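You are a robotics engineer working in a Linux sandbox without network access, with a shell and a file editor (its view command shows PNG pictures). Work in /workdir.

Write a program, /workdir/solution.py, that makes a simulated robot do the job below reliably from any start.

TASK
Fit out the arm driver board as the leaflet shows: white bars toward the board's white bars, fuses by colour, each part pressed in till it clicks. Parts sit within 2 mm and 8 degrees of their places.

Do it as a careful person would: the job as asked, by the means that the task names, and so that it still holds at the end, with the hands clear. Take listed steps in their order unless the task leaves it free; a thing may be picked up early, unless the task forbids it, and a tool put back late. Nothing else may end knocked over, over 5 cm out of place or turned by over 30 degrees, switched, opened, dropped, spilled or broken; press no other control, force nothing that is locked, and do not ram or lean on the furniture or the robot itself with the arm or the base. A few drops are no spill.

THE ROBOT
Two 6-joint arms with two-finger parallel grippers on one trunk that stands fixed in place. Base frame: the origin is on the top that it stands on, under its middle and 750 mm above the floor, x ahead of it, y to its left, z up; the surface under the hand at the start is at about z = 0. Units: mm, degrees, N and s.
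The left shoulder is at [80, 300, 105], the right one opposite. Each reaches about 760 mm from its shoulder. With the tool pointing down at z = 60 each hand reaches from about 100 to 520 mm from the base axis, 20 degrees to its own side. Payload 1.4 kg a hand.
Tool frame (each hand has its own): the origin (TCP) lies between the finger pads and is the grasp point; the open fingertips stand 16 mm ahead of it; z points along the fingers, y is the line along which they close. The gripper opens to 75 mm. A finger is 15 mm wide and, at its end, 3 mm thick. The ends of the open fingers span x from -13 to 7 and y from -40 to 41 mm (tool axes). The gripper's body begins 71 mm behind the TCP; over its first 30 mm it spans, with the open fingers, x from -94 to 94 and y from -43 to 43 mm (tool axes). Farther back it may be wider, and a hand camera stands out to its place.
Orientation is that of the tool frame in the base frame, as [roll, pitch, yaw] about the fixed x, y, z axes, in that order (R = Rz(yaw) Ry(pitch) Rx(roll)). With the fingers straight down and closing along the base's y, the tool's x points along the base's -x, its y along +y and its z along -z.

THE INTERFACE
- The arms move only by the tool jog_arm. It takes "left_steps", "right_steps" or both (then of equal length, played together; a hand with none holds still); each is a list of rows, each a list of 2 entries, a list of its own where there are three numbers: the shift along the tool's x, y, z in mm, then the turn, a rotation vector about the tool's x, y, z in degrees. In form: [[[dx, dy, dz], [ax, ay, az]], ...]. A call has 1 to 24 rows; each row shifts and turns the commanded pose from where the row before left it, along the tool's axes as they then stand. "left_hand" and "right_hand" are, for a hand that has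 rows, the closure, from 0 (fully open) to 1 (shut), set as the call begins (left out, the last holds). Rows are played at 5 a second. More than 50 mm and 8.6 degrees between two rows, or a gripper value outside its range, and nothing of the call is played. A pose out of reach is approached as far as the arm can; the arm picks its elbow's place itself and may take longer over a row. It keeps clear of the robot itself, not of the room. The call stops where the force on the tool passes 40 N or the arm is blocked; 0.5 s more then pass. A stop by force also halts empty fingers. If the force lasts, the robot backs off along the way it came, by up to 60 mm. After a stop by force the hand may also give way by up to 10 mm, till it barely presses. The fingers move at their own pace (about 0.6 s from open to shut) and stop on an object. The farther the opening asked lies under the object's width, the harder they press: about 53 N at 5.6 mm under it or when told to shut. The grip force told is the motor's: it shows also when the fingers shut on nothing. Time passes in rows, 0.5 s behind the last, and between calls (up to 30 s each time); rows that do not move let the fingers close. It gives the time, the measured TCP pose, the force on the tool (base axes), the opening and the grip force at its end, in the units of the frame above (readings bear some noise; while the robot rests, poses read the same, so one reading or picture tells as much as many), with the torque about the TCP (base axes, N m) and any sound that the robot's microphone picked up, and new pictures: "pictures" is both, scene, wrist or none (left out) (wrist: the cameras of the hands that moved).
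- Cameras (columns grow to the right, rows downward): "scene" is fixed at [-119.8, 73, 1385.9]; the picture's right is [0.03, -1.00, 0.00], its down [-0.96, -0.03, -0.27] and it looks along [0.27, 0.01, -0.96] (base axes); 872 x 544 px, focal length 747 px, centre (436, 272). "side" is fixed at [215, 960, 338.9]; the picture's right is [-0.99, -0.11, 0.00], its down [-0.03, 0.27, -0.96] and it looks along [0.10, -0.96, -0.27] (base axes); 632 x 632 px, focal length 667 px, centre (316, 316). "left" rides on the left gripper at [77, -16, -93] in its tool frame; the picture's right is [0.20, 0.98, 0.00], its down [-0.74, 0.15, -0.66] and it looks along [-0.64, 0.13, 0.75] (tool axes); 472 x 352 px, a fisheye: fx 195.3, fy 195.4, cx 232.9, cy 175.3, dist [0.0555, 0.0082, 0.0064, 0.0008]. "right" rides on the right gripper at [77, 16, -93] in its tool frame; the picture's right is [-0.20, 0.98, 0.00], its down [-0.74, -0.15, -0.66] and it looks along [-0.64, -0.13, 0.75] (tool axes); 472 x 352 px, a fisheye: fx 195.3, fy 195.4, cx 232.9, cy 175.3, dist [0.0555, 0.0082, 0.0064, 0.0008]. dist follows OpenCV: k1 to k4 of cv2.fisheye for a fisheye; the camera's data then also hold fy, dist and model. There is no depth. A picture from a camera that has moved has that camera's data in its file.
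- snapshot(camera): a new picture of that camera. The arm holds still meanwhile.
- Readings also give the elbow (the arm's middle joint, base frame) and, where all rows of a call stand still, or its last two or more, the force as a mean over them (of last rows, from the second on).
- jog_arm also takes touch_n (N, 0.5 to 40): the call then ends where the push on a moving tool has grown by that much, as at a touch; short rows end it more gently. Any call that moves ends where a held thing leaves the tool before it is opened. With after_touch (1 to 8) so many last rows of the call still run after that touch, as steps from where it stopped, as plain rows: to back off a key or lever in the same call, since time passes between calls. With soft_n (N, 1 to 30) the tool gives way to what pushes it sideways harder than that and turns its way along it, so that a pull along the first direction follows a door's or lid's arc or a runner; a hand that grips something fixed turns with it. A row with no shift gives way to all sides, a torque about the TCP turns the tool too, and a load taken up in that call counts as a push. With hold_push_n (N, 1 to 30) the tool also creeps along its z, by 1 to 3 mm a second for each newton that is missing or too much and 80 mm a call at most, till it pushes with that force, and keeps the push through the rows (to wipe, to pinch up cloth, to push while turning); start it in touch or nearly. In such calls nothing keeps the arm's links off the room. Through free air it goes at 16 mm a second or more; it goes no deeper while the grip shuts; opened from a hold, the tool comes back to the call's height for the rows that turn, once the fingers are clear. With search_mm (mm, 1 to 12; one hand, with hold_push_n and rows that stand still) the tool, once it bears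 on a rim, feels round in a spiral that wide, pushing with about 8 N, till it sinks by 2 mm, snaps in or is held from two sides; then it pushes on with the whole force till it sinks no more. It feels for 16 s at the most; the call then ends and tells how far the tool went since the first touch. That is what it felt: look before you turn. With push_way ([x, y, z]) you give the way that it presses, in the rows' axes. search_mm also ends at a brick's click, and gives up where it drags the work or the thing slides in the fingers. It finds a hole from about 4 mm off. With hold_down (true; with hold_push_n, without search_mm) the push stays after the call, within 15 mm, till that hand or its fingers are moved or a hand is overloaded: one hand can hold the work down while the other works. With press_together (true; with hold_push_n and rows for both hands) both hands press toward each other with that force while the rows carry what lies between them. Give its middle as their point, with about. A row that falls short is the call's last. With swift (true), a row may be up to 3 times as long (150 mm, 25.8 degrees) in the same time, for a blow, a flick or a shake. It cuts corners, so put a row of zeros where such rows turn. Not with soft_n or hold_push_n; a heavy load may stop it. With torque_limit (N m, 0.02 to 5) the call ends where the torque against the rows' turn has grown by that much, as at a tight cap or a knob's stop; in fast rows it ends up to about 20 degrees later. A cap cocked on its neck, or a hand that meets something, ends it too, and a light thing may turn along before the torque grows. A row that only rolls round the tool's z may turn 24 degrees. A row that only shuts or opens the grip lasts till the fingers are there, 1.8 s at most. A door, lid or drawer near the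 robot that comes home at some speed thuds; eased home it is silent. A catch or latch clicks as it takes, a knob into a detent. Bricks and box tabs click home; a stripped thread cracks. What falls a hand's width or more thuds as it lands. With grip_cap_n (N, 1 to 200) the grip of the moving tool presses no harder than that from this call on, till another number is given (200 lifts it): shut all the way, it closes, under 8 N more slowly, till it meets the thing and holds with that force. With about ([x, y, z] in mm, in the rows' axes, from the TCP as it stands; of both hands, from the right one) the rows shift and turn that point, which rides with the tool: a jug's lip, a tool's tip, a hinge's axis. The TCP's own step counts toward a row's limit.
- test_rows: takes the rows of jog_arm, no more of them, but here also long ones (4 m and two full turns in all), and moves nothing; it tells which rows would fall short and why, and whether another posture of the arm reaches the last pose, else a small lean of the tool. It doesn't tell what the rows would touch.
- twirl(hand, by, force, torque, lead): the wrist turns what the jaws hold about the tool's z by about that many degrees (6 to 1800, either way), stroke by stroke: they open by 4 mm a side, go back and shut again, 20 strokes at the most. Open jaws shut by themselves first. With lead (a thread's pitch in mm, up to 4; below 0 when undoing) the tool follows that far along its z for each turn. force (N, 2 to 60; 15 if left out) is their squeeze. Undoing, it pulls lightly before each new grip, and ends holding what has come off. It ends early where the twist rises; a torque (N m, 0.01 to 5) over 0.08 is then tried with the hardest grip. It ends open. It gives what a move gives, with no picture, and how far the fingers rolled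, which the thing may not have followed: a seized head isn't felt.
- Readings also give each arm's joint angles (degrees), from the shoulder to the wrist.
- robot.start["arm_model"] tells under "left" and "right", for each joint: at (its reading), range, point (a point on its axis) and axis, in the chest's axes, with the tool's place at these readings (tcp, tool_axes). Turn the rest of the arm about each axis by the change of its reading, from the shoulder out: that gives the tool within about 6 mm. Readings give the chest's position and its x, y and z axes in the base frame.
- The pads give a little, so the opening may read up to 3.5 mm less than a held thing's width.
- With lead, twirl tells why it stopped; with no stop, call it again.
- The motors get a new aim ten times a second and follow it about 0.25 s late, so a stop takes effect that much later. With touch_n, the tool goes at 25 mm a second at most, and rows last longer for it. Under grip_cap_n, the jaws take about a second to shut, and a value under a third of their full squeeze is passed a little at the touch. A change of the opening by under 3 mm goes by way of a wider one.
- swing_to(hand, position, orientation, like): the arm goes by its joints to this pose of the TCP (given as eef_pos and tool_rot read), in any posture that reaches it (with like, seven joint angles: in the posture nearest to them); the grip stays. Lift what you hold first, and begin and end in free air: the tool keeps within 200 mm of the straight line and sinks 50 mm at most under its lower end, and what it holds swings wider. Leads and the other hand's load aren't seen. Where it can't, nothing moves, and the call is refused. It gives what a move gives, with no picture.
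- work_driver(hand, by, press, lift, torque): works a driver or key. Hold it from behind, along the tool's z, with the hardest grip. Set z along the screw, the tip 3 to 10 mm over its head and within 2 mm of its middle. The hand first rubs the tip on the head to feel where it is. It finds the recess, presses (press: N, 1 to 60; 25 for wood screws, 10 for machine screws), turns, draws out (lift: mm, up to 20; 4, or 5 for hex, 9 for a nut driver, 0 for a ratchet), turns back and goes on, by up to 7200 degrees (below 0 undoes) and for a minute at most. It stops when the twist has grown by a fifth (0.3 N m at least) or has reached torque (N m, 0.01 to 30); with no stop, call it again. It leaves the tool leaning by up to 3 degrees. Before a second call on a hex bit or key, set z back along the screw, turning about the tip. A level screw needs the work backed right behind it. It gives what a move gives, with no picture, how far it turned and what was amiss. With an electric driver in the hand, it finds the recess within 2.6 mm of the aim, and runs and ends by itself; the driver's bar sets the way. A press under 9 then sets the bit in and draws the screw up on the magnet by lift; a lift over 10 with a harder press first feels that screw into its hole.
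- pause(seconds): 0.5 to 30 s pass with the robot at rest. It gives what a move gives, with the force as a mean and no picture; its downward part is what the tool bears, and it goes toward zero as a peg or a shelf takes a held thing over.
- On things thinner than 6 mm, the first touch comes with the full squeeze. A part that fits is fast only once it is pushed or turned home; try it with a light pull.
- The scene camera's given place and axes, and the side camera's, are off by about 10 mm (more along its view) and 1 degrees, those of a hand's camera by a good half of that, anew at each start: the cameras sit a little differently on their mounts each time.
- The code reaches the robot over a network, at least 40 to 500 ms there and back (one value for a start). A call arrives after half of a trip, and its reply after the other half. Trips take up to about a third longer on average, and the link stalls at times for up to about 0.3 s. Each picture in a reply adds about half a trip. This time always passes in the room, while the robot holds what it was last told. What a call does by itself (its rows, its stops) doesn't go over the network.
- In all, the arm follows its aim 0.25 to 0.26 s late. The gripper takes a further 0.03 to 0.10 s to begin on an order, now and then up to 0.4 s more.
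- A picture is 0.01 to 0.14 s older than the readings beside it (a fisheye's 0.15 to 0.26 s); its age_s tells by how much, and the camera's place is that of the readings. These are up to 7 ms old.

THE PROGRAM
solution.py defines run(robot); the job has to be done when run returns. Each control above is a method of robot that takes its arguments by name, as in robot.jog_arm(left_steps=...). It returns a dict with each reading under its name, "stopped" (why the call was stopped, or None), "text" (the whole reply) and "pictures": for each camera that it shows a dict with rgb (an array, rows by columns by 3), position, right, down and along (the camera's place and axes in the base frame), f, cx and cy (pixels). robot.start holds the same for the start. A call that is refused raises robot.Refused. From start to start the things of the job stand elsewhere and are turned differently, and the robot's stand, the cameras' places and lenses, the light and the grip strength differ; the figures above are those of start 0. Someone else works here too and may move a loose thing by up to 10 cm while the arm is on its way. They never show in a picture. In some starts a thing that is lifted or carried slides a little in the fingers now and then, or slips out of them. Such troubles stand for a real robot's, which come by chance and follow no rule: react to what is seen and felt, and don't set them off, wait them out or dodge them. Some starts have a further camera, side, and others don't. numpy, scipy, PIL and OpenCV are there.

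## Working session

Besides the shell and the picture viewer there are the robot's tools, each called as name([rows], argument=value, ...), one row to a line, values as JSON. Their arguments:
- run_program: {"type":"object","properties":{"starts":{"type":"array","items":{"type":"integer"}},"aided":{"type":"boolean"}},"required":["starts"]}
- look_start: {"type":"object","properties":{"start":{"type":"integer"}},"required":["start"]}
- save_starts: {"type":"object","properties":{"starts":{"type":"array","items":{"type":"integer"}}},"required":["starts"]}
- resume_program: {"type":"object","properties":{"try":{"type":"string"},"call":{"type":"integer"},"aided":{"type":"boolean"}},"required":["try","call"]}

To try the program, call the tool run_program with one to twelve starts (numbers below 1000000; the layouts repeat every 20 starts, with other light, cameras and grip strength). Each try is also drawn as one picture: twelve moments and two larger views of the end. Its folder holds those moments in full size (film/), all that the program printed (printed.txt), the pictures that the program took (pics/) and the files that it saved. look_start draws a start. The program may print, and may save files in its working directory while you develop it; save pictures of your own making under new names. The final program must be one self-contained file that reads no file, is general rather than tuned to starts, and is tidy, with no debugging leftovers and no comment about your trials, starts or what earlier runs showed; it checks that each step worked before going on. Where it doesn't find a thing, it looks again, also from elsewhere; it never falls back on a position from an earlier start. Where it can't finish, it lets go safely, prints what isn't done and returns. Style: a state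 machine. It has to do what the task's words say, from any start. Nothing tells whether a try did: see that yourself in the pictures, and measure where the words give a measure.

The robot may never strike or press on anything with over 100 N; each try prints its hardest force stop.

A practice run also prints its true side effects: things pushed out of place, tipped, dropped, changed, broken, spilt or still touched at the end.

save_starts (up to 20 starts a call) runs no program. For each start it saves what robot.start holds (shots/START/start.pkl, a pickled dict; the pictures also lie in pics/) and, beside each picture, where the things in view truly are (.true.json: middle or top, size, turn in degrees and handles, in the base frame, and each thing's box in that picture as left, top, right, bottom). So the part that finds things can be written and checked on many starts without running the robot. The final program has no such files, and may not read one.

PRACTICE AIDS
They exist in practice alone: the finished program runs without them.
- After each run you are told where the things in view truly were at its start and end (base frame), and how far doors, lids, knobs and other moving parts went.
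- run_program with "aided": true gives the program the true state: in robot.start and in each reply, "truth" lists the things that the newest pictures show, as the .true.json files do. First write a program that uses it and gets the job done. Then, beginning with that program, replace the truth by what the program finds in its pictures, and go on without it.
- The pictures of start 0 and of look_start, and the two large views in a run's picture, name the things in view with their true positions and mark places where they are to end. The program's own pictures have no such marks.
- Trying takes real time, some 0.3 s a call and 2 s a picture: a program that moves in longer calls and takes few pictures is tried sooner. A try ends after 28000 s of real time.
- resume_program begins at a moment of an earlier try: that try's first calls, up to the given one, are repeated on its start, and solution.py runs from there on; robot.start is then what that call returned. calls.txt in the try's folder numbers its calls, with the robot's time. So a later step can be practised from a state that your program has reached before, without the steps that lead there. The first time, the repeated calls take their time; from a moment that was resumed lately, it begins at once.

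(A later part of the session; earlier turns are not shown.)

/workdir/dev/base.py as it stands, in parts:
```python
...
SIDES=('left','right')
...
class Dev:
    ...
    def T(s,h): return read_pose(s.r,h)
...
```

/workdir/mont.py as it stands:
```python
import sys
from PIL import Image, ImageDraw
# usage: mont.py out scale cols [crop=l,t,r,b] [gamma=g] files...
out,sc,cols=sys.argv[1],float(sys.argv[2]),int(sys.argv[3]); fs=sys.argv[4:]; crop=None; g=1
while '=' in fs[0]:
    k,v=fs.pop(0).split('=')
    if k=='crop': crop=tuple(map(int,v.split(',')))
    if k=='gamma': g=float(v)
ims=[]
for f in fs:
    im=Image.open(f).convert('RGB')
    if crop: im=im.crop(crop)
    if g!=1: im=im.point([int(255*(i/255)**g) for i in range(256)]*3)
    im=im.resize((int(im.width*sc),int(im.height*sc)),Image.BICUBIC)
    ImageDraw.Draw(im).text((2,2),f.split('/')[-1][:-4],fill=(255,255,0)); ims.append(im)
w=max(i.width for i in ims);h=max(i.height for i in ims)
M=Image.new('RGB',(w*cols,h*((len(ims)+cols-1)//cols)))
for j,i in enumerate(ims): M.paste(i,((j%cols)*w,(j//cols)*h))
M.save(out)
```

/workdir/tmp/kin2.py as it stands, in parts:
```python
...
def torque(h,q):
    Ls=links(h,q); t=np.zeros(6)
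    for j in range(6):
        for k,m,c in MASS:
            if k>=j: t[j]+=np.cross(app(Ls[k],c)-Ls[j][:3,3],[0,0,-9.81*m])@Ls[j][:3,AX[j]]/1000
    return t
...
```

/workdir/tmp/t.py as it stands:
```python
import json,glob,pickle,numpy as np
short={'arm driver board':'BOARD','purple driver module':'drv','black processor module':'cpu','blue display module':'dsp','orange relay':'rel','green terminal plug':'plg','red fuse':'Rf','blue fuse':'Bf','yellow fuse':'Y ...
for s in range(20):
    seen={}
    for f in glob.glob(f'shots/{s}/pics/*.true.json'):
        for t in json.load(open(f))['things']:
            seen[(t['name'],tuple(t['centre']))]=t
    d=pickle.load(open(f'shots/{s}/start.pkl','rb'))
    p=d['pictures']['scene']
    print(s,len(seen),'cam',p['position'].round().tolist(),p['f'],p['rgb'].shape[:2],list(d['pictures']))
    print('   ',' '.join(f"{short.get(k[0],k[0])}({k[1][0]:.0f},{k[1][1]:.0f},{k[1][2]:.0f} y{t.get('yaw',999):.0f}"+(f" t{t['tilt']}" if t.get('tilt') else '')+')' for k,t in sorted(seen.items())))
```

View /workdir/start0/pics/000_scene.png

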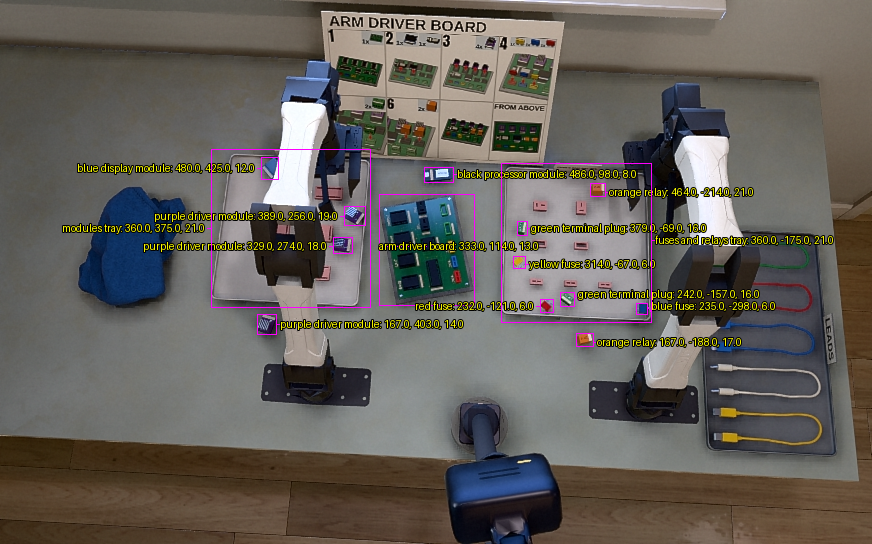

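View /workdir/start0/pics/000_left.png

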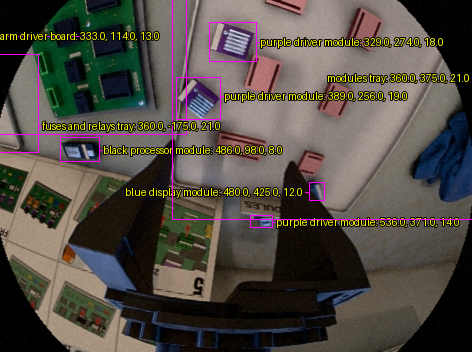

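```bash
cd /workdir; python tmp/t.py | sed -e 's/, /,/g' | cut -c1-700; python -c "
import pickle
print(pickle.load(open('tmp/B1.pkl','rb')))
print(pickle.load(open('tmp/F1.pkl','rb')))
"; cat shots/0/pics/*left.true.json | head -c 1500; cat runs/004_start0/calls.txt | head -5
```

```text
0 16 cam [-120.0,73.0,1386.0] 747.3 (544,872) ['scene','right','left','side']
    BOARD(333,114,13 y14) cpu(486,98,8 y-82) dsp(480,425,12 y-136) Bf(235,-298,6 y-1 t87) TF(360,-175,21 y-90) plg(242,-157,16 y-126) plg(379,-69,16 y-9) TM(360,375,21 y-90) rel(167,-188,17 y105) rel(464,-214,21 y90) drv(167,403,14 y77) drv(329,274,18 y-4) drv(389,256,19 y-28 t5) drv(536,371,14 y12) Rf(232,-121,6 y-131 t87) Yf(314,-67,6 y132 t87)
1 16 cam [-178.0,71.0,1372.0] 747.3 (544,872) ['scene','right','left','side']
    BOARD(308,91,13 y-90) cpu(372,510,13 y-116 t2) dsp(219,436,12 y-21) Bf(229,-276,6 y-76 t87) TF(360,-175,21 y-90) plg(423,96,12 y-137) plg(561,-216,12 y91) TM(333,399,21 y-90) rel(406,-68,21 y-11) rel(487,-129,21 y-5) drv(129,189,14 y-67) drv(194,191,14 y-97) drv(386,259,16 y107 t11) drv(474,160,14 y-93) Rf(229,-186,6 y-43 t87) Yf(181,-150,2 y-128 t87)
2 16 cam [206.0,-916.0,356.0] 747.3 (544,872) ['scene','right','left','side']
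    BOARD(313,-55,13 y-100) cpu(476,144,12 y-119) dsp(422,348,13 y-17 t4) Bf(217,-427,11 y90 t116) TF(360,-325,21 y-90) plg(326,-397,16 y-90) plg(444,-206,16 y-13) TM(360,225,21 y-90) rel(191,-355,17 y115) rel(480,-14,17 y120) drv(180,-68,14 y-137) drv(260,193,19 y169 t6) drv(311,299,18 y-180) drv(337,58,12 y-91 t106) Rf(235,-342,6 y83 t87) Yf(185,-250,2 y38 t87)
3 16 cam [42.0,14.0,1058.0] 610.8 (544,872) ['scene','right','left','side']
    BOARD(366,-63,13 y-19) cpu(332,112,11 y-5 t24) dsp(197,68,8 y173) Bf(173,-369,2 y43 t87) blue plug(212,-599,9 y-180 t90) plg(181,-255,12 y28) plg(285,-195,16 y-64) TM(338,253,21 y-85) rel(325,-468,21 y-163) rel(343,-355,21 y2) drv(106,-58,14 y18) drv(228,151,18 y48) drv(383,353,18 y-127) drv(568,214,14 y55) Rf(347,-460,6 y-59 t87) Yf(239,-458,6 y118 t87)
4 16 cam [-92.0,-319.0,1387.0] 747.3 (544,872) ['scene','right','left','side']
    BOARD(320,-200,13 y-90) cpu(165,57,8 y-29) dsp(470,178,12 y17) Bf(159,-479,2 y-66 t87) blue t-shirt(311,372,28 y999) TF(360,-475,21 y-90) plg(285,-566,16 y-98) plg(470,-391,16 y-135) rel(429,-132,17 y80) rel(431,-591,21 y-127) drv(236,-44,19 y148 t6) drv(291,50,18 y106) drv(325,144,18 y-168) drv(351,53,18 y28) Rf(229,-427,6 y147 t87) Yf(180,-315,2 y82 t87)
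5 16 cam [499.0,-55.0,1021.0] 720.3 (544,872) ['scene','right','left','side']
    BOARD(254,49,13 y-10) cpu(269,401,12 y-104) dsp(493,309,8 y24) Bf(208,-352,6 y-180 t87) TF(310,-225,21 y-90) plg(102,-39,12 y-138) plg(424,-272,16 y-8) TM(310,325,21 y-90) rel(122,-165,17 y-124) rel(394,-117,21 y163) drv(231,295,18 y-16) drv(287,304,18 y90 t180) drv(379,420,18 y10) drv(434,216,18 y-46) Rf(206,-288,6 y91 t87) Yf(241,-170,6 y-55 t87)
6 16 cam [63.0,152.0,1030.0] 560.6 (544,872) ['scene','right','left','side']
    BOARD(320,-50,13 y-90) cpu(171,182,8 y39) dsp(301,152,13 y-138 t4) Bf(255,-346,6 y61 t87) TF(360,-325,21 y-90) plg(306,-388,16 y67) plg(410,-268,17 y6 t10) TM(360,225,21 y-90) rel(365,-432,21 y-136) rel(487,-41,17 y-75) drv(152,-80,14 y76) drv(187,256,14 y-156) drv(412,305,18 y74) drv(468,14,14 y-63) Rf(177,-291,2 y-81 t87) Yf(184,-154,2 y45 t87)
7 16 cam [-114.0,-271.0,1449.0] 747.3 (544,872) ['scene','right','left','side']
    BOARD(328,-250,13 y-77) cpu(125,-169,8 y131) dsp(291,136,12 y-32) Bf(277,-583,6 y-132 t87) blue t-shirt(261,322,28 y999) driver board leaflet(567,-236,133 y-90) plg(261,-544,16 y-36) plg(277,-413,16 y-46) rel(125,-570,17 y104) rel(345,-530,21 y-74) drv(164,-253,14 y-171) drv(287,-84,19 y15 t5) drv(372,97,18 y-153) drv(427,7,18 y-2) Rf(200,-483,6 y10 t87) Yf(199,-411,6 y167 t87)
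8 16 cam [-22.0,68.0,1001.0] 747.3 (544,872) ['scene','right','left','side']
    BOARD(320,-98,13 y-90) cpu(304,276,12 y-144) dsp(451,-104,8 y14) Bf(153,-449,2 y139 t87) TF(360,-375,21 y-90) plg(181,-158,12 y-5) plg(490,-444,16 y-1) TM(360,175,21 y-90) rel(315,-254,21 y149) rel(419,-347,21 y19) drv(162,14,14 y-155) drv(175,99,14 y87) drv(395,85,18 y94) drv(407,149,18 y-129) Rf(304,-393,6 y6 t87) Yf(229,-364,6 y81 t87)
9 16 cam [372.0,350.0,1381.0] 729.8 (544,872) ['scene','right','left','side']
    BOARD(318,4,13 y-96) cpu(474,7,8 y125) dsp(397,180,12 y74) Bf(184,-367,2 y-7 t87) TF(360,-275,21 y-90) plg(388,-388,16 y-122) plg(576,-285,12 y-48) TM(345,300,21 y-92) rel(258,-425,17 y-6) rel(474,-256,21 y164) drv(315,420,18 y79) drv(459,-61,14 y134) drv(472,371,18 y97) drv(549,245,14 y71) Rf(252,-339,6 y-17 t87) Yf(223,-188,6 y-178 t87)
10 16 cam [667.0,-221.0,1381.0] 747.3 (544,872) ['scene','right','left','side']
    BOARD(276,-189,13 y-85) cpu(396,151,12 y134) dsp(458,142,12 y-80) Bf(275,-596,6 y-102 t87) blue t-shirt(311,372,28 y999) TF(360,-475,21 y-90) plg(176,-352,12 y-179) plg(241,-441,16 y-100) rel(386,-584,21 y-163) rel(431,-266,17 y-40) drv(177,108,14 y161) drv(307,30,18 y-18) drv(309,126,18 y-28) drv(319,194,19 y126 t5) Rf(230,-494,6 y27 t87) Yf(288,-439,6 y76 t87)
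11 16 cam [-55.0,-348.0,1349.0] 747.3 (544,872) ['scene','right','left','side']
    BOARD(320,0,13 y-90) cpu(451,-29,8 y-14) dsp(162,211,8 y-171) Bf(223,-373,10 y118 t110) TF(360,-275,21 y-90) plg(437,-167,16 y-76) plg(494,-302,16 y111) TM(360,275,21 y-90) rel(393,-160,21 y-103) rel(451,-92,17 y-137) drv(148,84,14 y124) drv(163,330,14 y-37) drv(277,366,18 y26) drv(341,339,18 y120) Rf(160,-233,2 y-71 t87) Yf(247,-169,6 y-124 t87)
12 16 cam [82.0,90.0,1011.0] 747.3 (544,872) ['scene','right','left','side']
    BOARD(320,0,13 y-90) cpu(454,28,8 y-145) dsp(402,272,12 y-161) Bf(230,-285,6 y43 t87) TF(355,-265,21 y-89) plg(297,-390,16 y-23) plg(434,-38,12 y129) TM(360,275,21 y-90) rel(380,-197,21 y103) rel(436,-321,21 y-95) drv(157,206,14 y-40) drv(249,109,14 y-81 t78) drv(283,370,18 y169) drv(471,201,18 y-120) Rf(217,-219,6 y-86 t87) Yf(229,-172,6 y-44 t87)
13 16 cam [-32.0,-170.0,1074.0] 652.0 (544,872) ['scene','right','left','side']
    BOARD(369,-111,13 y-12) cpu(260,143,13 y-12 t6) dsp(465,297,12 y-90) Bf(237,-446,6 y-153 t87) TF(360,-375,21 y-90) plg(129,-136,12 y95) plg(224,-92,12 y-36) TM(360,175,21 y-90) rel(206,-389,19 y0 t35) rel(373,-489,21 y-165) drv(167,-82,14 y131) drv(180,101,14 y42) drv(328,289,18 y25) drv(384,82,18 y-66) Rf(299,-409,6 y93 t87) Yf(252,-271,6 y113 t87)
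14 16 cam [27.0,-151.0,1070.0] 693.1 (544,872) ['scene','right','left','side']
    BOARD(315,-126,13 y2) cpu(354,152,13 y-117 t6) dsp(158,114,8 y-5) Bf(159,-435,2 y134 t87) TF(360,-375,21 y-90) plg(161,-488,12 y37) plg(162,-376,12 y-165) TM(360,175,21 y-90) rel(399,-496,21 y-128) rel(456,-104,17 y-84) drv(336,-4,14 y-160) drv(385,74,18 y96) drv(416,260,18 y149) drv(435,-1,14 y14) Rf(279,-390,6 y-179 t87) Yf(205,-244,8 y-90 t131)
15 16 cam [-58.0,194.0,1340.0] 747.3 (544,872) ['scene','right','left','side']
    BOARD(310,-1,13 y-89) cpu(467,268,12 y114) dsp(442,31,8 y7) Bf(251,-295,6 y31 t87) TF(360,-275,21 y-90) plg(91,-26,12 y71) plg(455,-26,12 y-99) TM(344,296,21 y-86) rel(357,-341,21 y88) rel(403,-235,21 y169) drv(147,-53,14 y-5) drv(263,388,18 y-30) drv(293,172,19 y167 t4) drv(447,396,18 y-54) Rf(223,-223,6 y162 t87) Yf(169,-175,2 y159 t87)
16 16 cam [126.0,-15.0,1029.0] 747.3 (544,872) ['scene','right','left','side']
    BOARD(304,5,13 y-90) cpu(233,278,12 y-99) dsp(411,335,12 y-15) Bf(272,-287,6 y69 t87) TF(336,-260,21 y-93) plg(280,-174,16 y74) plg(413,-157,16 y139) TM(360,275,21 y-90) rel(430,42,17 y-88) rel(433,-338,21 y-130) drv(175,133,14 y30) drv(230,371,18 y159) drv(280,165,18 y-99) drv(488,308,18 y-17) Rf(249,-223,6 y9 t87) Yf(247,-159,6 y-169 t87)
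17 16 cam [-107.0,-18.0,1040.0] 653.9 (544,872) ['scene','right','left','side']
    BOARD(272,-102,13 y-100) cpu(257,286,13 y-78 t3) dsp(424,288,12 y-25) Bf(271,-494,6 y-61 t87) TF(344,-387,21 y-95) plg(430,-275,16 y-23) plg(476,-150,12 y14) TM(360,175,21 y-90) rel(441,-459,21 y156) rel(467,-285,12 y-50 t90) drv(179,187,14 y15) drv(251,91,19 y136 t5) drv(426,-44,14 y-33) drv(538,265,12 y-7 t106) Rf(230,-370,6 y-119 t87) Yf(239,-320,6 y158 t87)
18 16 cam [736.0,-100.0,900.0] 612.9 (544,872) ['scene','right','left','side']
    BOARD(303,-5,13 y-95) cpu(159,298,8 y-62) dsp(208,222,10 y-105 t10) Bf(243,-345,6 y-135 t87) TF(360,-275,21 y-90) plg(224,-291,16 y15) plg(439,-61,12 y-178) TM(360,275,21 y-90) rel(394,-248,21 y0) rel(439,-247,21 y101) drv(166,121,14 y16) drv(304,170,18 y123) drv(382,179,18 y125) drv(458,371,18 y-84) Rf(175,-239,2 y22 t87) Yf(252,-178,6 y2 t87)
19 16 cam [727.0,-465.0,864.0] 612.4 (544,872) ['scene','right','left','side']
    BOARD(295,-92,13 y-95) cpu(155,93,8 y102) dsp(309,295,12 y-162) Bf(201,-421,7 y-104 t122) TF(360,-375,21 y-90) plg(416,-20,12 y26) plg(437,-356,16 y13) TM(360,175,21 y-90) rel(242,-496,21 y-52) rel(332,-328,21 y0) drv(387,201,19 y-45 t5) drv(398,113,18 y-174) drv(471,141,18 y157) drv(473,-161,14 y-51) Rf(173,-359,2 y15 t87) Yf(234,-308,6 y-76 t87)
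{'px': 199.48, 'py': 150.03, 'pz': 5.52, 'bx': 186.09, 'by': 136.45, 'bz': 13, 'dx': 22.0, 'dpitch': 44, 'dy': 41.24, 'dsx': 26.68, 'dsy': 31.98, 'dz': 21.4, 'dbar': 20.81, 'dbl': 25.34, 'bw': 3.47, 'dslot': 10.55, 'dsw': 2.86, 'dsl': 28.69, 'cx': -56.02, 'cy': -5.61, 'csx': 51.68, 'csy': 23.65, 'cz': 21.47, 'cbar': -86.28, 'cbl': 22.47, 'cslot': 9.05, 'csl': 48.22, 'ox': 3.02, 'oy': -5.68, 'osx': 24.62, 'osy': 27.84, 'oz': 21.29, 'obar': -24.19, 'obl': 23.44, 'oslot': 11.13, 'osl': 21.08, 'rx': 42.95, 'rpitch': 34.97, 'ry': -5.56, 'rsx': 23.62, 'rsy': 16.82, 'rz': 23.83, 'rbar': -16.08, 'rbl': 14.69, 'r1': -6.67, 'r1l': 8.01, 'r2': 5.37, 'r2l': 8.86, 'rsw': 3.13, 'fx': -42.02, 'fpitch': 29.95, 'fy': -47.61, 'fsx': 22.09, 'fsy': 9.11, 'fz': 23.34, 'f1': 4.59, 'f1l': 7.18, 'fsw': 2.73, 'hx': 26.1, 'hpitch': 40.08, 'hy': -47.55, 'hsx': 23.85, 'hsy': 11.79, 'hz': 23.28, 'hix': 20.05, 'hiy': 8.53, 'hbar': -58.21, 'hbl': 22.34, 'sx': 87.97, 'sy': 62.87, 'sr': 1.88, 'smy': 18.34, 'sz': 14.71, 'ty': 61.94, 'ky': 7.3, 'ay': -38.83}
({'z0': 13.81, 'a0': -6.04, 'b0': 5.85, 'i0': 0, 't0': 2.75, 'z1': -7.22, 'a1': -24.41, 'b1': 5.37, 'i1': 0.29, 't1': 6.53, 'a2': -40.53, 'b2': 5.94, 'i2': 1.83, 't2': 11.67, 'a3': -57.76, 'b3': 5.64, 'i3': 2.53, 't3': 18.58, 'z4': -55, 'a4': -88, 'b4': 7.7, 'i4': 2.66, 't4': 22.08, 'u0': 2, 'u1': 5, 'u2': 8, 'u3': 13, 'u4': 17}, array([[ 2.05002050e-01, -7.39146805e-01, -6.41588778e-01,
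         7.13102650e+01],
       [ 9.78749265e-01,  1.58096121e-01,  1.30596678e-01,
        -1.41273063e+01],
       [ 4.90257968e-03, -6.54727132e-01,  7.55849421e-01,
        -8.84950860e+01],
       [ 0.00000000e+00,  0.00000000e+00,  0.00000000e+00,
         1.00000000e+00]]), array([[-1.97814572e-01, -7.42481907e-01, -6.39992197e-01,
         7.91334950e+01],
       [ 9.80237957e-01, -1.50977101e-01, -1.27825911e-01,
         1.85302425e+01],
       [-1.71574036e-03, -6.52630472e-01,  7.57674418e-01,
        -9.57199482e+01],
       [ 0.00000000e+00,  0.00000000e+00,  0.00000000e+00,
         1.00000000e+00]]))
{"time_s": 0.0, "things": [{"name": "arm driver board", "centre": [333.0, 114.0, 13.0], "size": [200.0, 150.0, 26.0], "yaw": 14.0, "tilt": 0, "foot_top_z": [0.0, 26.0], "box": [-9, -66, 186, 134]}, {"name": "purple driver module", "centre": [167.0, 403.0, 14.0], "size": [26.0, 33.0, 28.0], "yaw": 77.0, "tilt": 0, "foot_top_z": [0.0, 28.0]}, {"name": "purple driver module", "centre": [536.0, 371.0, 14.0], "size": [26.0, 33.0, 28.0], "yaw": 12.0, "tilt": 0, "foot_top_z": [0.0, 28.0], "box": [250, 215, 272, 227]}, {"name": "purple driver module", "centre": [389.0, 256.0, 19.0], "size": [26.0, 33.0, 28.0], "yaw": -28.0, "tilt": 5, "foot_top_z": [4.0, 34.0], "box": [176, 77, 220, 119]}, {"name": "purple driver module", "centre": [329.0, 274.0, 18.0], "size": [26.0, 33.0, 28.0], "yaw": -4.0, "tilt": 0, "foot_top_z": [4.0, 32.0], "box": [209, 22, 256, 61]}, {"name": "black processor module", "centre": [486.0, 98.0, 8.0], "size": [56.0, 24.0, 16.0], "yaw": -82.0, "tilt": 0, "foot_top_z": [0.0, 16.0], "box": [60, 137, 99, 161]}, {"name": "blue display module", "centre": [480.0, 425.0, 12.0], "size": [34.0, 33.0, 16.0], "yaw": -136.0, "tilt": 0, "foot_top_z": [4.0, 20.0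], "box": [309, 182, 324, 200]}, {"name": "orange relay", "centre": [464.0, -214.0, 21.0], "size": [23.0, 16.0, 34.0], "yaw": 90.0, "tilt": 0, "foot_top_z": [4.0, 38.0]}, {"name": "green terminal plug", "centre": [379.0, -69.0, 16.0], "size": [22.0, 14.0, 23.0], "yaw": -9.0, "tilt": 0, "foot_top_z": [4.0, 27.0]}, {"name"1 1.4 s jog_arm
2 6.1 s jog_arm
3 7.2 s pause
4 7.4 s snapshot
5 9.3 s jog_arm
```

```bash
cd /workdir; cat tmp/kin2.py | head -20; cat tmp/kin.py; python - <<'E'
import pickle
d=pickle.load(open('shots/0/start.pkl','rb'))
print(d.keys()); print(d['pictures']['left'].keys()); print(d['arm_model']['left'])
L=pickle.load(open('runs/004_start0/log.pkl','rb')); print(len(L)); print(L[30]['r'])
E
```

```text
import sys; sys.path.insert(0,'/workdir/dev')
from base import *
from scipy.optimize import least_squares
D,MT=pickle.load(open('/workdir/tmp/kinD.pkl','rb'))
B=pose(rot(2,np.radians(14)),[333,114,0])
MASS=[(1,1.2,(0,0,132)),(2,1.0,(120,0,55)),(3,.46,(50,0,-55)),(4,.35,(0,0,-5)),(5,.65,(-5,0,-85))]
def torque(h,q):
    Ls=links(h,q); t=np.zeros(6)
    for j in range(6):
        for k,m,c in MASS:
            if k>=j: t[j]+=np.cross(app(Ls[k],c)-Ls[j][:3,3],[0,0,-9.81*m])@Ls[j][:3,AX[j]]/1000
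    return t
for h in SIDES:
    S=[d for d in D if d['h']==h]; prev=None
    for d in S:
        d['tau']=torque(h,d['q']); d['dir']=np.sign(d['q']-prev) if prev is not None else np.zeros(6); prev=d['q']
    S=S[1:]; Mt=np.mean([d['mount'] for d in S],0); Mt[:3,:3]=Rotation.from_matrix(Mt[:3,:3]).as_matrix()
    Q=np.array([d['q'] for d in S]); TAU=np.array([d['tau'] for d in S]); DIR=np.array([d['dir'] for d in S]); LAG=np.array([d['qc']-d['q'] for d in S]); Cs=np.array([B@d['C'] for d in S])
    F=dict(one=Q*0+1,q=Q-Q.mean(0),tau=TAU,sgn=np.tanh(TAU/.05),dir=DIR,sin=np.sin(Q),cos=np.cos(Q),lag=LAG*100)
    def run(names,base=False,show=False):
import sys; sys.path.insert(0,'/workdir/dev')
from boardm import *
from scipy.optimize import least_squares
import os
L=[e for e in pickle.load(open('/workdir/runs/004_start0/log.pkl','rb')) if e['tag']=='board' and e['cam'] in SIDES]
res=pickle.load(open('/workdir/tmp/bres.pkl','rb')); M=board(pickle.load(open('/workdir/tmp/B1.pkl','rb')))
D=[]
for e,(T,q) in zip(L,res):
    h=e['cam']; Tr=read_pose(e['r'],h); D.append(dict(h=h,q=ik(h,Tr)[0],qc=ik(h,e['cmd'][h])[0],mount=inv(Tr)@cam_pose(e['pic']),C=inv(T)@cam_pose(e['pic']),cost=q,e=e,F=e['r'][h+'_force']))
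B=pose(rot(2,np.radians(14)),[333,114,0])
def pred(d,x): return fk(d['h'],d['q']+x[:6])@MT[d['h']]@exp6(x[6:12])
MT={h:[d['mount'] for d in D if d['h']==h][0] for h in SIDES}
for h in SIDES:
    print(MT[h]); S=[d for d in D if d['h']==h]; print('mount spread',np.std([d6(inv(MT[h])@d['mount']) for d in S],0))
    G=[d for d in S if d['cost']<1.0]
    f=lambda x:np.concatenate([log6(inv(pred(d,x))@B@d['C'])*[1,1,1,200,200,200] for d in G])
    x=least_squares(f,np.zeros(12),loss='soft_l1',f_scale=2).x; print(np.degrees(x[:6]),x[6:9],np.degrees(x[9:]),f(x).reshape(-1,6).std(0))
    for d in S:
        v=View(d['e']['pic'],pred(d,x)); mask_hand(v,h); v.blur=.9
        T,o=fit(v,M,B,levels=((4,8),(2,6),(1,10)),stiff=3); d['C']=inv(T)@v.T; d['cost']=o['cost']/(o['alpha']*o['patch'].valid).sum(); d['H']=o['H']
    print(np.array([d['cost'] for d in S]))
for d in D: d.pop('e')
pickle.dump((D,MT),open('/workdir/tmp/kinD.pkl','wb'))
dict_keys(['stopped', 'text', 'time_s', 'left_eef_pos', 'left_tool_rot', 'left_force', 'left_wrist_torque', 'left_finger_gap', 'left_gripper_force', 'left_joint angles', 'left_elbow', 'right_eef_pos', 'right_tool_rot', 'right_force', 'right_wrist_torque', 'right_finger_gap', 'right_gripper_force', 'right_joint angles', 'right_elbow', 'chest position', 'chest axes', 'pictures', 'arm_model'])
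dict_keys(['position', 'right', 'down', 'along', 'f', 'cx', 'cy', 'fy', 'dist', 'model', 'age_s', 'rgb'])
{'at': [0.62, 24.81, 0.0, 76.87, 78.58, 89.22, 0.92], 'range': [[-148.0, 173.0], [-88.0, 118.0], [0.0, 0.0], [2.0, 175.0], [-88.0, 88.0], [2.0, 178.0], [-118.0, 118.0]], 'point': [[60.0, 300.0, -40.9], [80.0, 299.8, 0.0], [80.0, 299.8, 0.0], [190.8, 298.6, 239.7], [442.8, 295.8, 248.8], [482.0, 295.4, 174.7], [442.3, 295.4, 139.5]], 'axis': [[0.0, 0.0, -1.0], [0.0109, 0.9999, 0.0], [0.0, 0.0, 0.0], [0.0109, 0.9999, 0.0], [0.0109, 0.9999, 0.0], [0.9999, -0.0109, -0.0044], [0.0046, 0.0135, 0.9999]], 'slides': [False, False, False, False, False, False, False], 'tcp': [397.7, 293.4, 8.8], 'tool_axes': [[-1.0, -0.0052, 0.0046], [-0.0052, 0.9999, -0.0135], [-0.0046, -0.0135, -0.9999]]}
118
{'stopped': None, 'time_s': 116.2, 'left_eef_pos': [297.4, 205.2, 122.9], 'left_tool_rot': [174.9, 18.0, 85.3], 'left_force': [3.0, -3.0, 2.0], 'left_mean force': [2.9, -2.68, 1.95], 'left_wrist_torque': [0.04, -0.05, 0.07], 'left_finger_gap': 74.9, 'left_gripper_force': 0.1, 'left_joint angles': [20.7, -10.2, 0.0, 113.5, 66.5, 74.3, -71.8], 'left_elbow': [35.1, 309.1, 365.0], 'right_eef_pos': [396.2, -294.8, 128.0], 'right_tool_rot': [179.5, -0.8, 179.7], 'right_force': [-0.4, 0.7, 0.6], 'right_mean force': [0.08, 0.0, -0.17], 'right_wrist_torque': [0.0, 0.0, 0.01], 'right_finger_gap': 75.0, 'right_gripper_force': 0.1, 'right_joint angles': [0.5, 25.2, 0.0, 73.2, 82.4, 89.5, 0.8], 'right_elbow': [191.9, -299.1, 344.0], 'chest position': [-0.0, -0.1, 105.1], 'chest axes': [[1.0, 0.0, 0.0], [0.0, 1.0, 0.0], [0.0, 0.0, 1.0]]}
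```

```bash
cd /workdir; python mont.py tmp/a.png 0.45 4 $(for s in $(seq 0 19); do ls shots/$s/pics/*scene.png; done)
```

```text
(no output)
```

View /workdir/tmp/a.png

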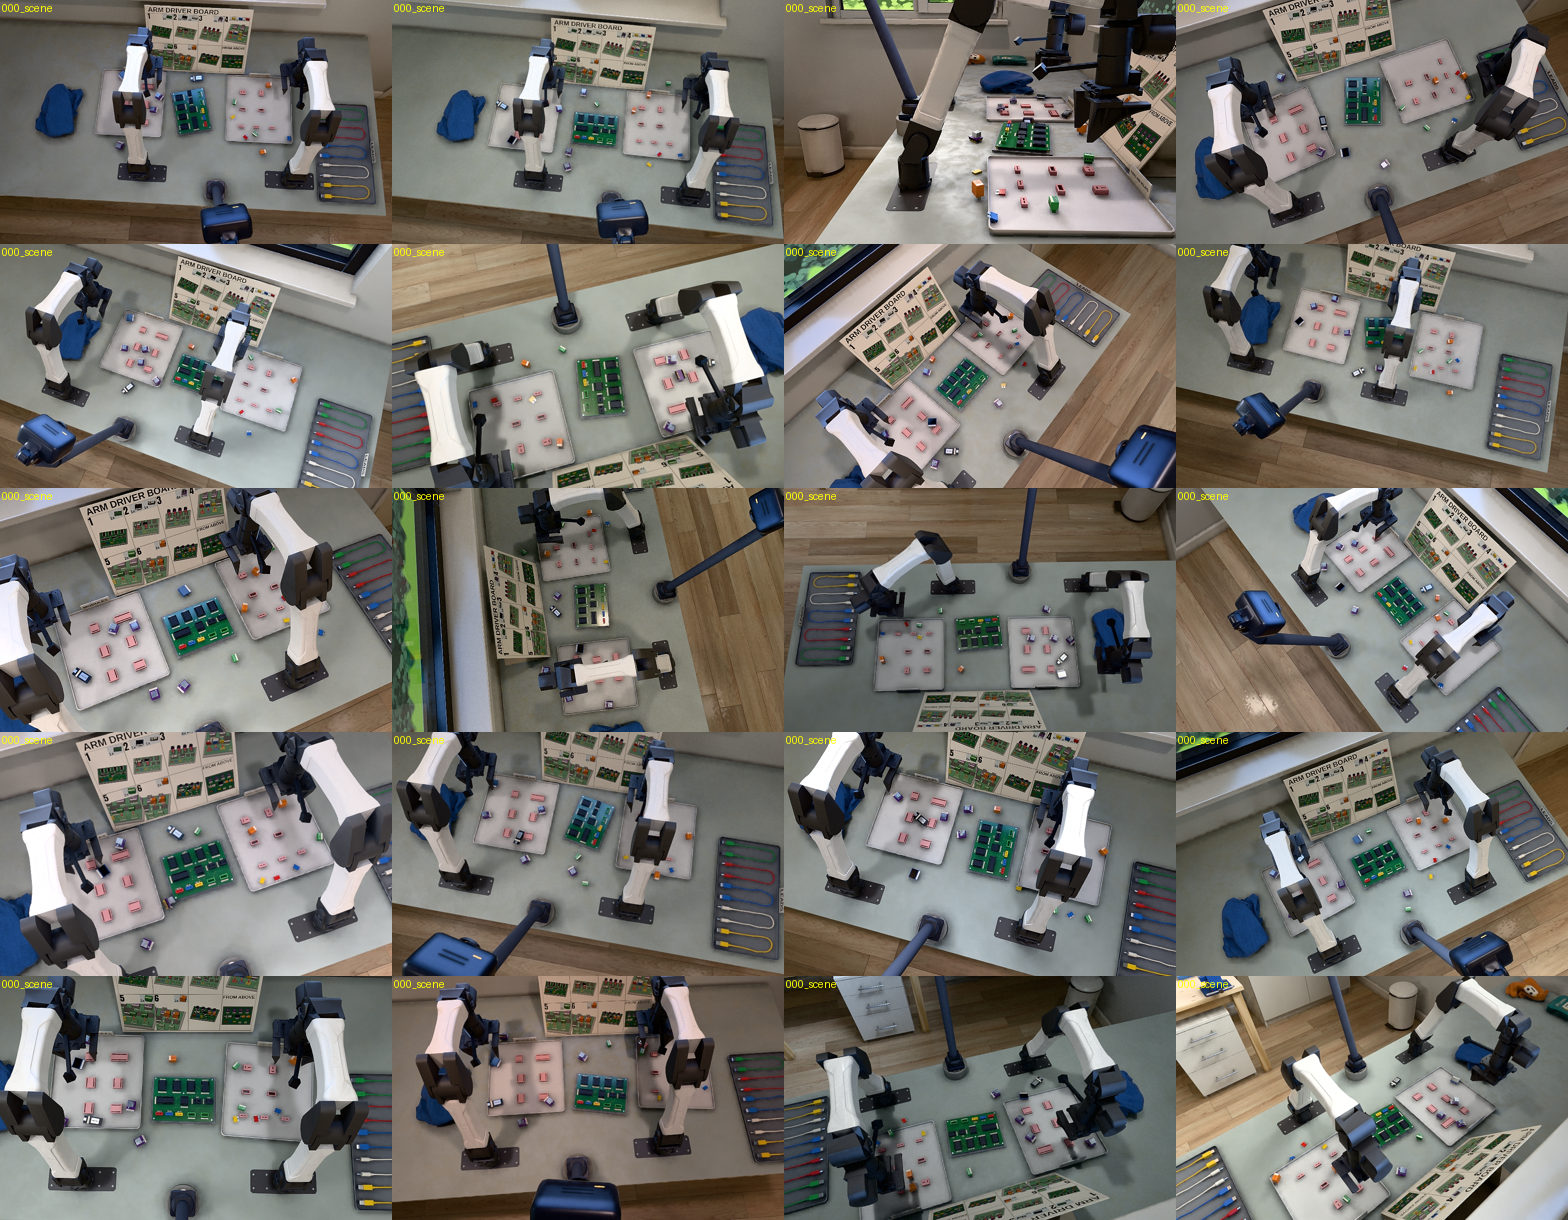

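```bash
cd /workdir; export OMP_NUM_THREADS=1 OPENBLAS_NUM_THREADS=1; cat > tmp/lag.py <<'E'
exec(open('/workdir/tmp/kin2.py').read().split('for h in SIDES')[0])
for h in SIDES:
    S=[d for d in D if d['h']==h]
    Q=np.array([d['q'] for d in S]); QC=np.array([d['qc'] for d in S]); TAU=np.array([torque(h,q) for q in Q])[1:]
    dq=np.diff(Q,axis=0); s=np.sign(dq); lag=np.degrees(QC-Q)[1:]
    for j in range(6):
        ok=abs(dq[:,j])>.04; X=np.c_[np.ones(len(s)),TAU[:,j],s[:,j],s[:,j]*abs(TAU[:,j])][ok]; y=lag[ok,j]
        w=np.linalg.solve(X.T@X+1e-3*np.eye(4),X.T@y); r=y-X@w
        print(h,j,ok.sum(),w.round(3),'rms %.3f'%r.std(),'tau',TAU[:,j].min().round(2),TAU[:,j].max().round(2),'corr with |dq|',np.corrcoef(r*s[ok,j],abs(dq[ok,j]))[0,1].round(2))
    print(np.mean([d['mount'] for d in S],0))
E
python tmp/lag.py; cat runs/003_start16/printed.txt | head -60
```

```text
left 0 42 [-0.16  0.    0.42  0.  ] rms 0.235 tau 0.0 0.0 corr with |dq| 0.02
left 1 40 [ 0.05 -0.04  0.15  0.14] rms 0.170 tau -0.49 9.53 corr with |dq| -0.16
left 2 38 [-0.9   0.1  -0.47  0.26] rms 0.182 tau 4.82 5.71 corr with |dq| 0.11
left 3 40 [ 0.23 -0.11  0.42  0.34] rms 0.183 tau -0.03 0.97 corr with |dq| 0.17
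left 4 43 [ 0.03 -0.63  0.65  0.99] rms 0.187 tau -0.39 0.37 corr with |dq| -0.13
left 5 42 [ 0.17  4.71  0.75 -3.65] rms 0.235 tau -0.01 0.01 corr with |dq| -0.04
[[  0.2   -0.74  -0.64  77.26]
 [  0.98   0.15   0.13 -15.93]
 [ -0.    -0.66   0.75 -93.93]
 [  0.     0.     0.     1.  ]]
right 0 36 [0.09 0.   0.31 0.  ] rms 0.110 tau 0.0 0.0 corr with |dq| -0.13
right 1 40 [-0.12  0.02  0.01  0.14] rms 0.170 tau 4.17 10.43 corr with |dq| -0.02
right 2 40 [-1.31  0.14  0.81  0.03] rms 0.298 tau 4.82 6.08 corr with |dq| 0.13
right 3 42 [ 0.5  -0.23  0.18  0.69] rms 0.288 tau -0.06 1.24 corr with |dq| 0.09
right 4 39 [-0.08 -0.9   0.41  0.67] rms 0.113 tau -0.38 0.29 corr with |dq| 0.09
right 5 42 [-0.01 -3.75  0.7  -3.61] rms 0.126 tau -0.01 0.02 corr with |dq| -0.1
[[ -0.2   -0.74  -0.64  77.43]
 [  0.98  -0.15  -0.13  15.87]
 [ -0.    -0.66   0.75 -93.19]
 [  0.     0.     0.     1.  ]]
['Refused', 'start']
time_s: 1.0
left_eef_pos: [398.3, 293.6, 151.7]
left_tool_rot: [-179.2, 0.8, -179.8]
left_force: [-4.7, -0.4, -3.3]
left_wrist_torque: [-0.01, -0.05, -0.01]
left_finger_gap: 74.9
left_gripper_force: 0.1
left_joint angles: [0.6, 25.0, 0.0, 67.8, 86.4, 89.3, 0.8]
left_elbow: [191.0, 299.0, 344.0]
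left hand out of reach, approached as far as the arm can: row 2 (row 2: joint 4 at its end (1 is at the shoulder); short by 12.0 mm and 0.0 degrees)
right_eef_pos: [398.3, -294.3, 124.5]
right_tool_rot: [179.3, -0.5, 179.9]
right_force: [0.7, 0.7, 0.4]
right_wrist_torque: [0.0, -0.01, -0.01]
right_finger_gap: 74.9
right_gripper_force: 0.2
right_joint angles: [0.6, 25.4, 0.0, 73.6, 81.5, 89.3, 0.7]
right_elbow: [193.0, -299.1, 344.2]
left joints allow a turn about the tool's z of: [120.0, -120.0]
chest position: [0.0, 0.1, 105.0]
chest axes: [[1.0, 0.0, 0.0], [0.0, 1.0, 0.0], [0.0, 0.0, 1.0]]
{'stopped': None, 'time_s': 1.0, 'left_eef_pos': [398.3, 293.6, 151.7], 'left_tool_rot': [-179.2, 0.8, -179.8], 'left_force': [-4.7, -0.4, -3.3], 'left_wrist_torque': [-0.01, -0.05, -0.01], 'left_finger_gap': 74.9, 'left_gripper_force': 0.1, 'left_joint angles': [0.6, 25.0, 0.0, 67.8, 86.4, 89.3, 0.8], 'left_elbow': [191.0, 299.0, 344.0], 'left hand out of reach, approached as far as the arm can': 'row 2 (row 2: joint 4 at its end (1 is at the shoulder); short by 12.0 mm and 0.0 degrees)', 'right_eef_pos': [398.3, -294.3, 124.5], 'right_tool_rot': [179.3, -0.5, 179.9], 'right_force': [0.7, 0.7, 0.4], 'right_wrist_torque': [0.0, -0.01, -0.01], 'right_finger_gap': 74.9, 'right_gripper_force': 0.2, 'right_joint angles': [0.6, 25.4, 0.0, 73.6, 81.5, 89.3, 0.7], 'right_elbow': [193.0, -299.1, 344.2], "left joints allow a turn about the tool's z of": [120.0, -120.0], 'chest position': [0.0, 0.1, 105.0], 'chest axes': [[1.0, 0.0, 0.0], [0.0, 1.0, 0.0], [0.0, 0.0, 1.0]]}
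[1.9, [396.7, 293.5, 152.1], [-179.3, 0.4, -179.8], [-3.8, 0.4, -2.4], [0.6, 25.0, 0.0, 67.8, 86.9, 89.3, 0.8], None]
[2.7, [396.8, 293.5, 152.1], [-179.3, 0.4, -179.8], [-4.6, 0.3, -4.2], [0.6, 25.0, 0.0, 67.7, 86.9, 89.3, 0.8], None]
[3.6, [396.8, 293.5, 152.2], [-179.3, 0.4, -179.8], [-4.0, 0.5, -3.3], [0.6, 25.0, 0.0, 67.7, 86.9, 89.3, 0.8], None]
[6.2, [397.0, 293.5, 152.3], [-179.3, 0.4, -179.8], [-4.3, 0.4, -2.7], [0.6, 25.0, 0.0, 67.7, 86.9, 89.3, 0.8], None]
[7.1, [397.0, 294.0, 152.3], [-179.3, 0.5, -179.7], [-3.8, 0.5, -3.5], [0.6, 25.0, 0.0, 67.7, 86.9, 89.3, 0.8], None]
[7.9, [397.1, 294.5, 152.5], [-179.3, 0.5, -179.7], [-4.9, -0.6, -3.0], [0.5, 25.0, 0.0, 67.6, 86.9, 89.3, 0.8], None]
[8.8, [397.2, 294.6, 152.5], [-179.3, 0.5, -179.7], [-5.3, -0.7, -2.5], [0.5, 25.0, 0.0, 67.6, 86.9, 89.3, 0.8], None]
[9.6, [397.2, 294.9, 152.6], [-179.3, 0.5, -179.6], [-4.4, -0.9, -3.0], [0.4, 25.0, 0.0, 67.6, 86.9, 89.3, 0.8], None]
[10.5, [397.1, 296.1, 152.6], [-179.3, 0.5, -179.5], [-6.0, -1.2, -3.5], [0.2, 25.0, 0.0, 67.6, 86.9, 89.3, 0.7], None]
[11.3, [397.1, 297.5, 152.4], [-179.3, 0.5, -179.5], [-5.3, -0.4, -3.6], [0.0, 25.0, 0.0, 67.6, 86.9, 89.3, 0.5], None]
[12.2, [397.1, 297.8, 152.4], [-179.3, 0.5, -179.6], [-5.3, -0.5, -2.4], [0.0, 25.0, 0.0, 67.6, 87.0, 89.3, 0.4], None]
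[13.1, [396.9, 299.1, 152.8], [-179.3, 0.5, -179.5], [-5.3, -1.4, -2.5], [-0.2, 25.0, 0.0, 67.5, 87.0, 89.3, 0.2], None]
[13.9, [396.9, 299.1, 152.8], [-179.3, 0.5, -179.6], [-4.7, -0.6, -3.4], [-0.2, 25.0, 0.0, 67.5, 87.0, 89.3, 0.2], None]
[14.8, [397.0, 299.0, 152.9], [-179.3, 0.5, -179.6], [-3.0, -0.7, -2.5], [-0.2, 25.0, 0.0, 67.5, 87.0, 89.3, 0.2], None]
[15.6, [397.4, 298.6, 153.0], [-179.3, 0.5, -179.6], [-2.8, -0.1, -2.3], [-0.2, 25.0, 0.0, 67.5, 87.0, 89.3, 0.2], None]
[16.5, [397.4, 298.4, 153.0], [-179.3, 0.5, -179.6], [-4.2, -0.2, -2.4], [-0.1, 25.0, 0.0, 67.5, 87.0, 89.3, 0.2], None]
[17.3, [396.9, 297.7, 152.9], [-179.3, 0.5, -179.7], [-5.3, 0.4, -4.6], [0.0, 25.0, 0.0, 67.5, 87.1, 89.3, 0.3], None]
[18.2, [397.0, 297.4, 153.0], [-179.3, 0.5, -179.8], [-5.3, 0.4, -2.7], [0.0, 25.0, 0.0, 67.4, 87.1, 89.3, 0.3], None]
[19.0, [397.2, 297.2, 153.1], [-179.3, 0.5, -179.8], [-6.0, 0.2, -3.3], [0.1, 25.0, 0.0, 67.4, 87.1, 89.3, 0.3], None]
[19.9, [397.2, 297.1, 153.1], [-179.3, 0.5, -179.8], [-4.8, 1.0, -4.8], [0.1, 25.0, 0.0, 67.4, 87.1, 89.3, 0.3], None]
[20.7, [397.2, 296.4, 153.1], [-179.3, 0.5, -179.9], [-5.1, 1.0, -3.8], [0.2, 25.0, 0.0, 67.4, 87.1, 89.3, 0.3], None]
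[21.6, [396.9, 295.2, 153.2], [-179.3, 0.5, -180.0], [-6.3, 0.0, -3.9], [0.4, 25.1, 0.0, 67.3, 87.1, 89.3, 0.4], None]
[22.4, [396.9, 294.7, 153.2], [-179.3, 0.5, -180.0], [-5.3, 1.1, -4.5], [0.5, 25.1, 0.0, 67.3, 87.1, 89.3, 0.5], None]
[23.3, [397.1, 292.9, 153.3], [-179.2, 0.5, -180.0], [-5.8, 0.7, -3.9], [0.8, 25.1, 0.0, 67.3, 87.2, 89.3, 0.8], None]
[24.1, [397.2, 293.0, 153.4], [-179.3, 0.5, 180.0], [-5.0, 0.7, -2.7], [0.7, 25.1, 0.0, 67.3, 87.2, 89.3, 0.8], None]
[25.0, [397.3, 293.4, 153.4], [-179.3, 0.5, -179.9], [-2.6, 0.3, -3.0], [0.7, 25.1, 0.0, 67.3, 87.2, 89.3, 0.8], None]
[25.9, [397.2, 293.6, 153.5], [-179.3, 0.5, -179.9], [-4.1, 0.0, -2.9], [0.6, 25.1, 0.0, 67.3, 87.1, 89.3, 0.8], None]
[26.7, [397.1, 294.0, 153.8], [-179.3, 0.5, -179.8], [-6.0, 0.1, -4.2], [0.5, 25.1, 0.0, 67.2, 87.2, 89.3, 0.7], None]

[27.6, [397.2, 294.3, 153.9], [-179.3, 0.5, -179.8], [-3.4, -0.6, -2.3], [0.5, 25.1, 0.0, 67.2, 87.2, 89.3, 0.7], None]
[28.4, [397.2, 294.4, 154.0], [-179.3, 0.5, -179.7], [-1.4, -0.9, -0.8], [0.5, 25.1, 0.0, 67.2, 87.2, 89.3, 0.7], None]
[29.3, [397.3, 294.5, 154.0], [-179.3, 0.6, -179.7], [1.2, 0.1, 0.6], [0.5, 25.1, 0.0, 67.2, 87.2, 89.3, 0.7], None]
[30.1, [397.3, 294.0, 154.1], [-179.3, 0.6, -179.8], [2.4, 0.1, 0.8], [0.5, 25.0, 0.0, 67.2, 87.2, 89.3, 0.7], None]
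[31.0, [397.3, 294.3, 154.1], [-179.3, 0.6, -179.8], [4.9, -1.3, 2.4], [0.5, 25.0, 0.0, 67.2, 87.2, 89.3, 0.7], None]
[31.9, [396.2, 294.1, 152.7], [-179.3, 0.3, -179.8], [4.6, 0.3, 2.5], [0.6, 25.0, 0.0, 67.5, 87.2, 89.3, 0.7], None]
[32.7, [395.1, 294.2, 151.6], [-179.3, -0.1, -179.8], [5.6, 0.6, 2.1], [0.5, 25.0, 0.0, 67.9, 87.2, 89.3, 0.7], None]
```

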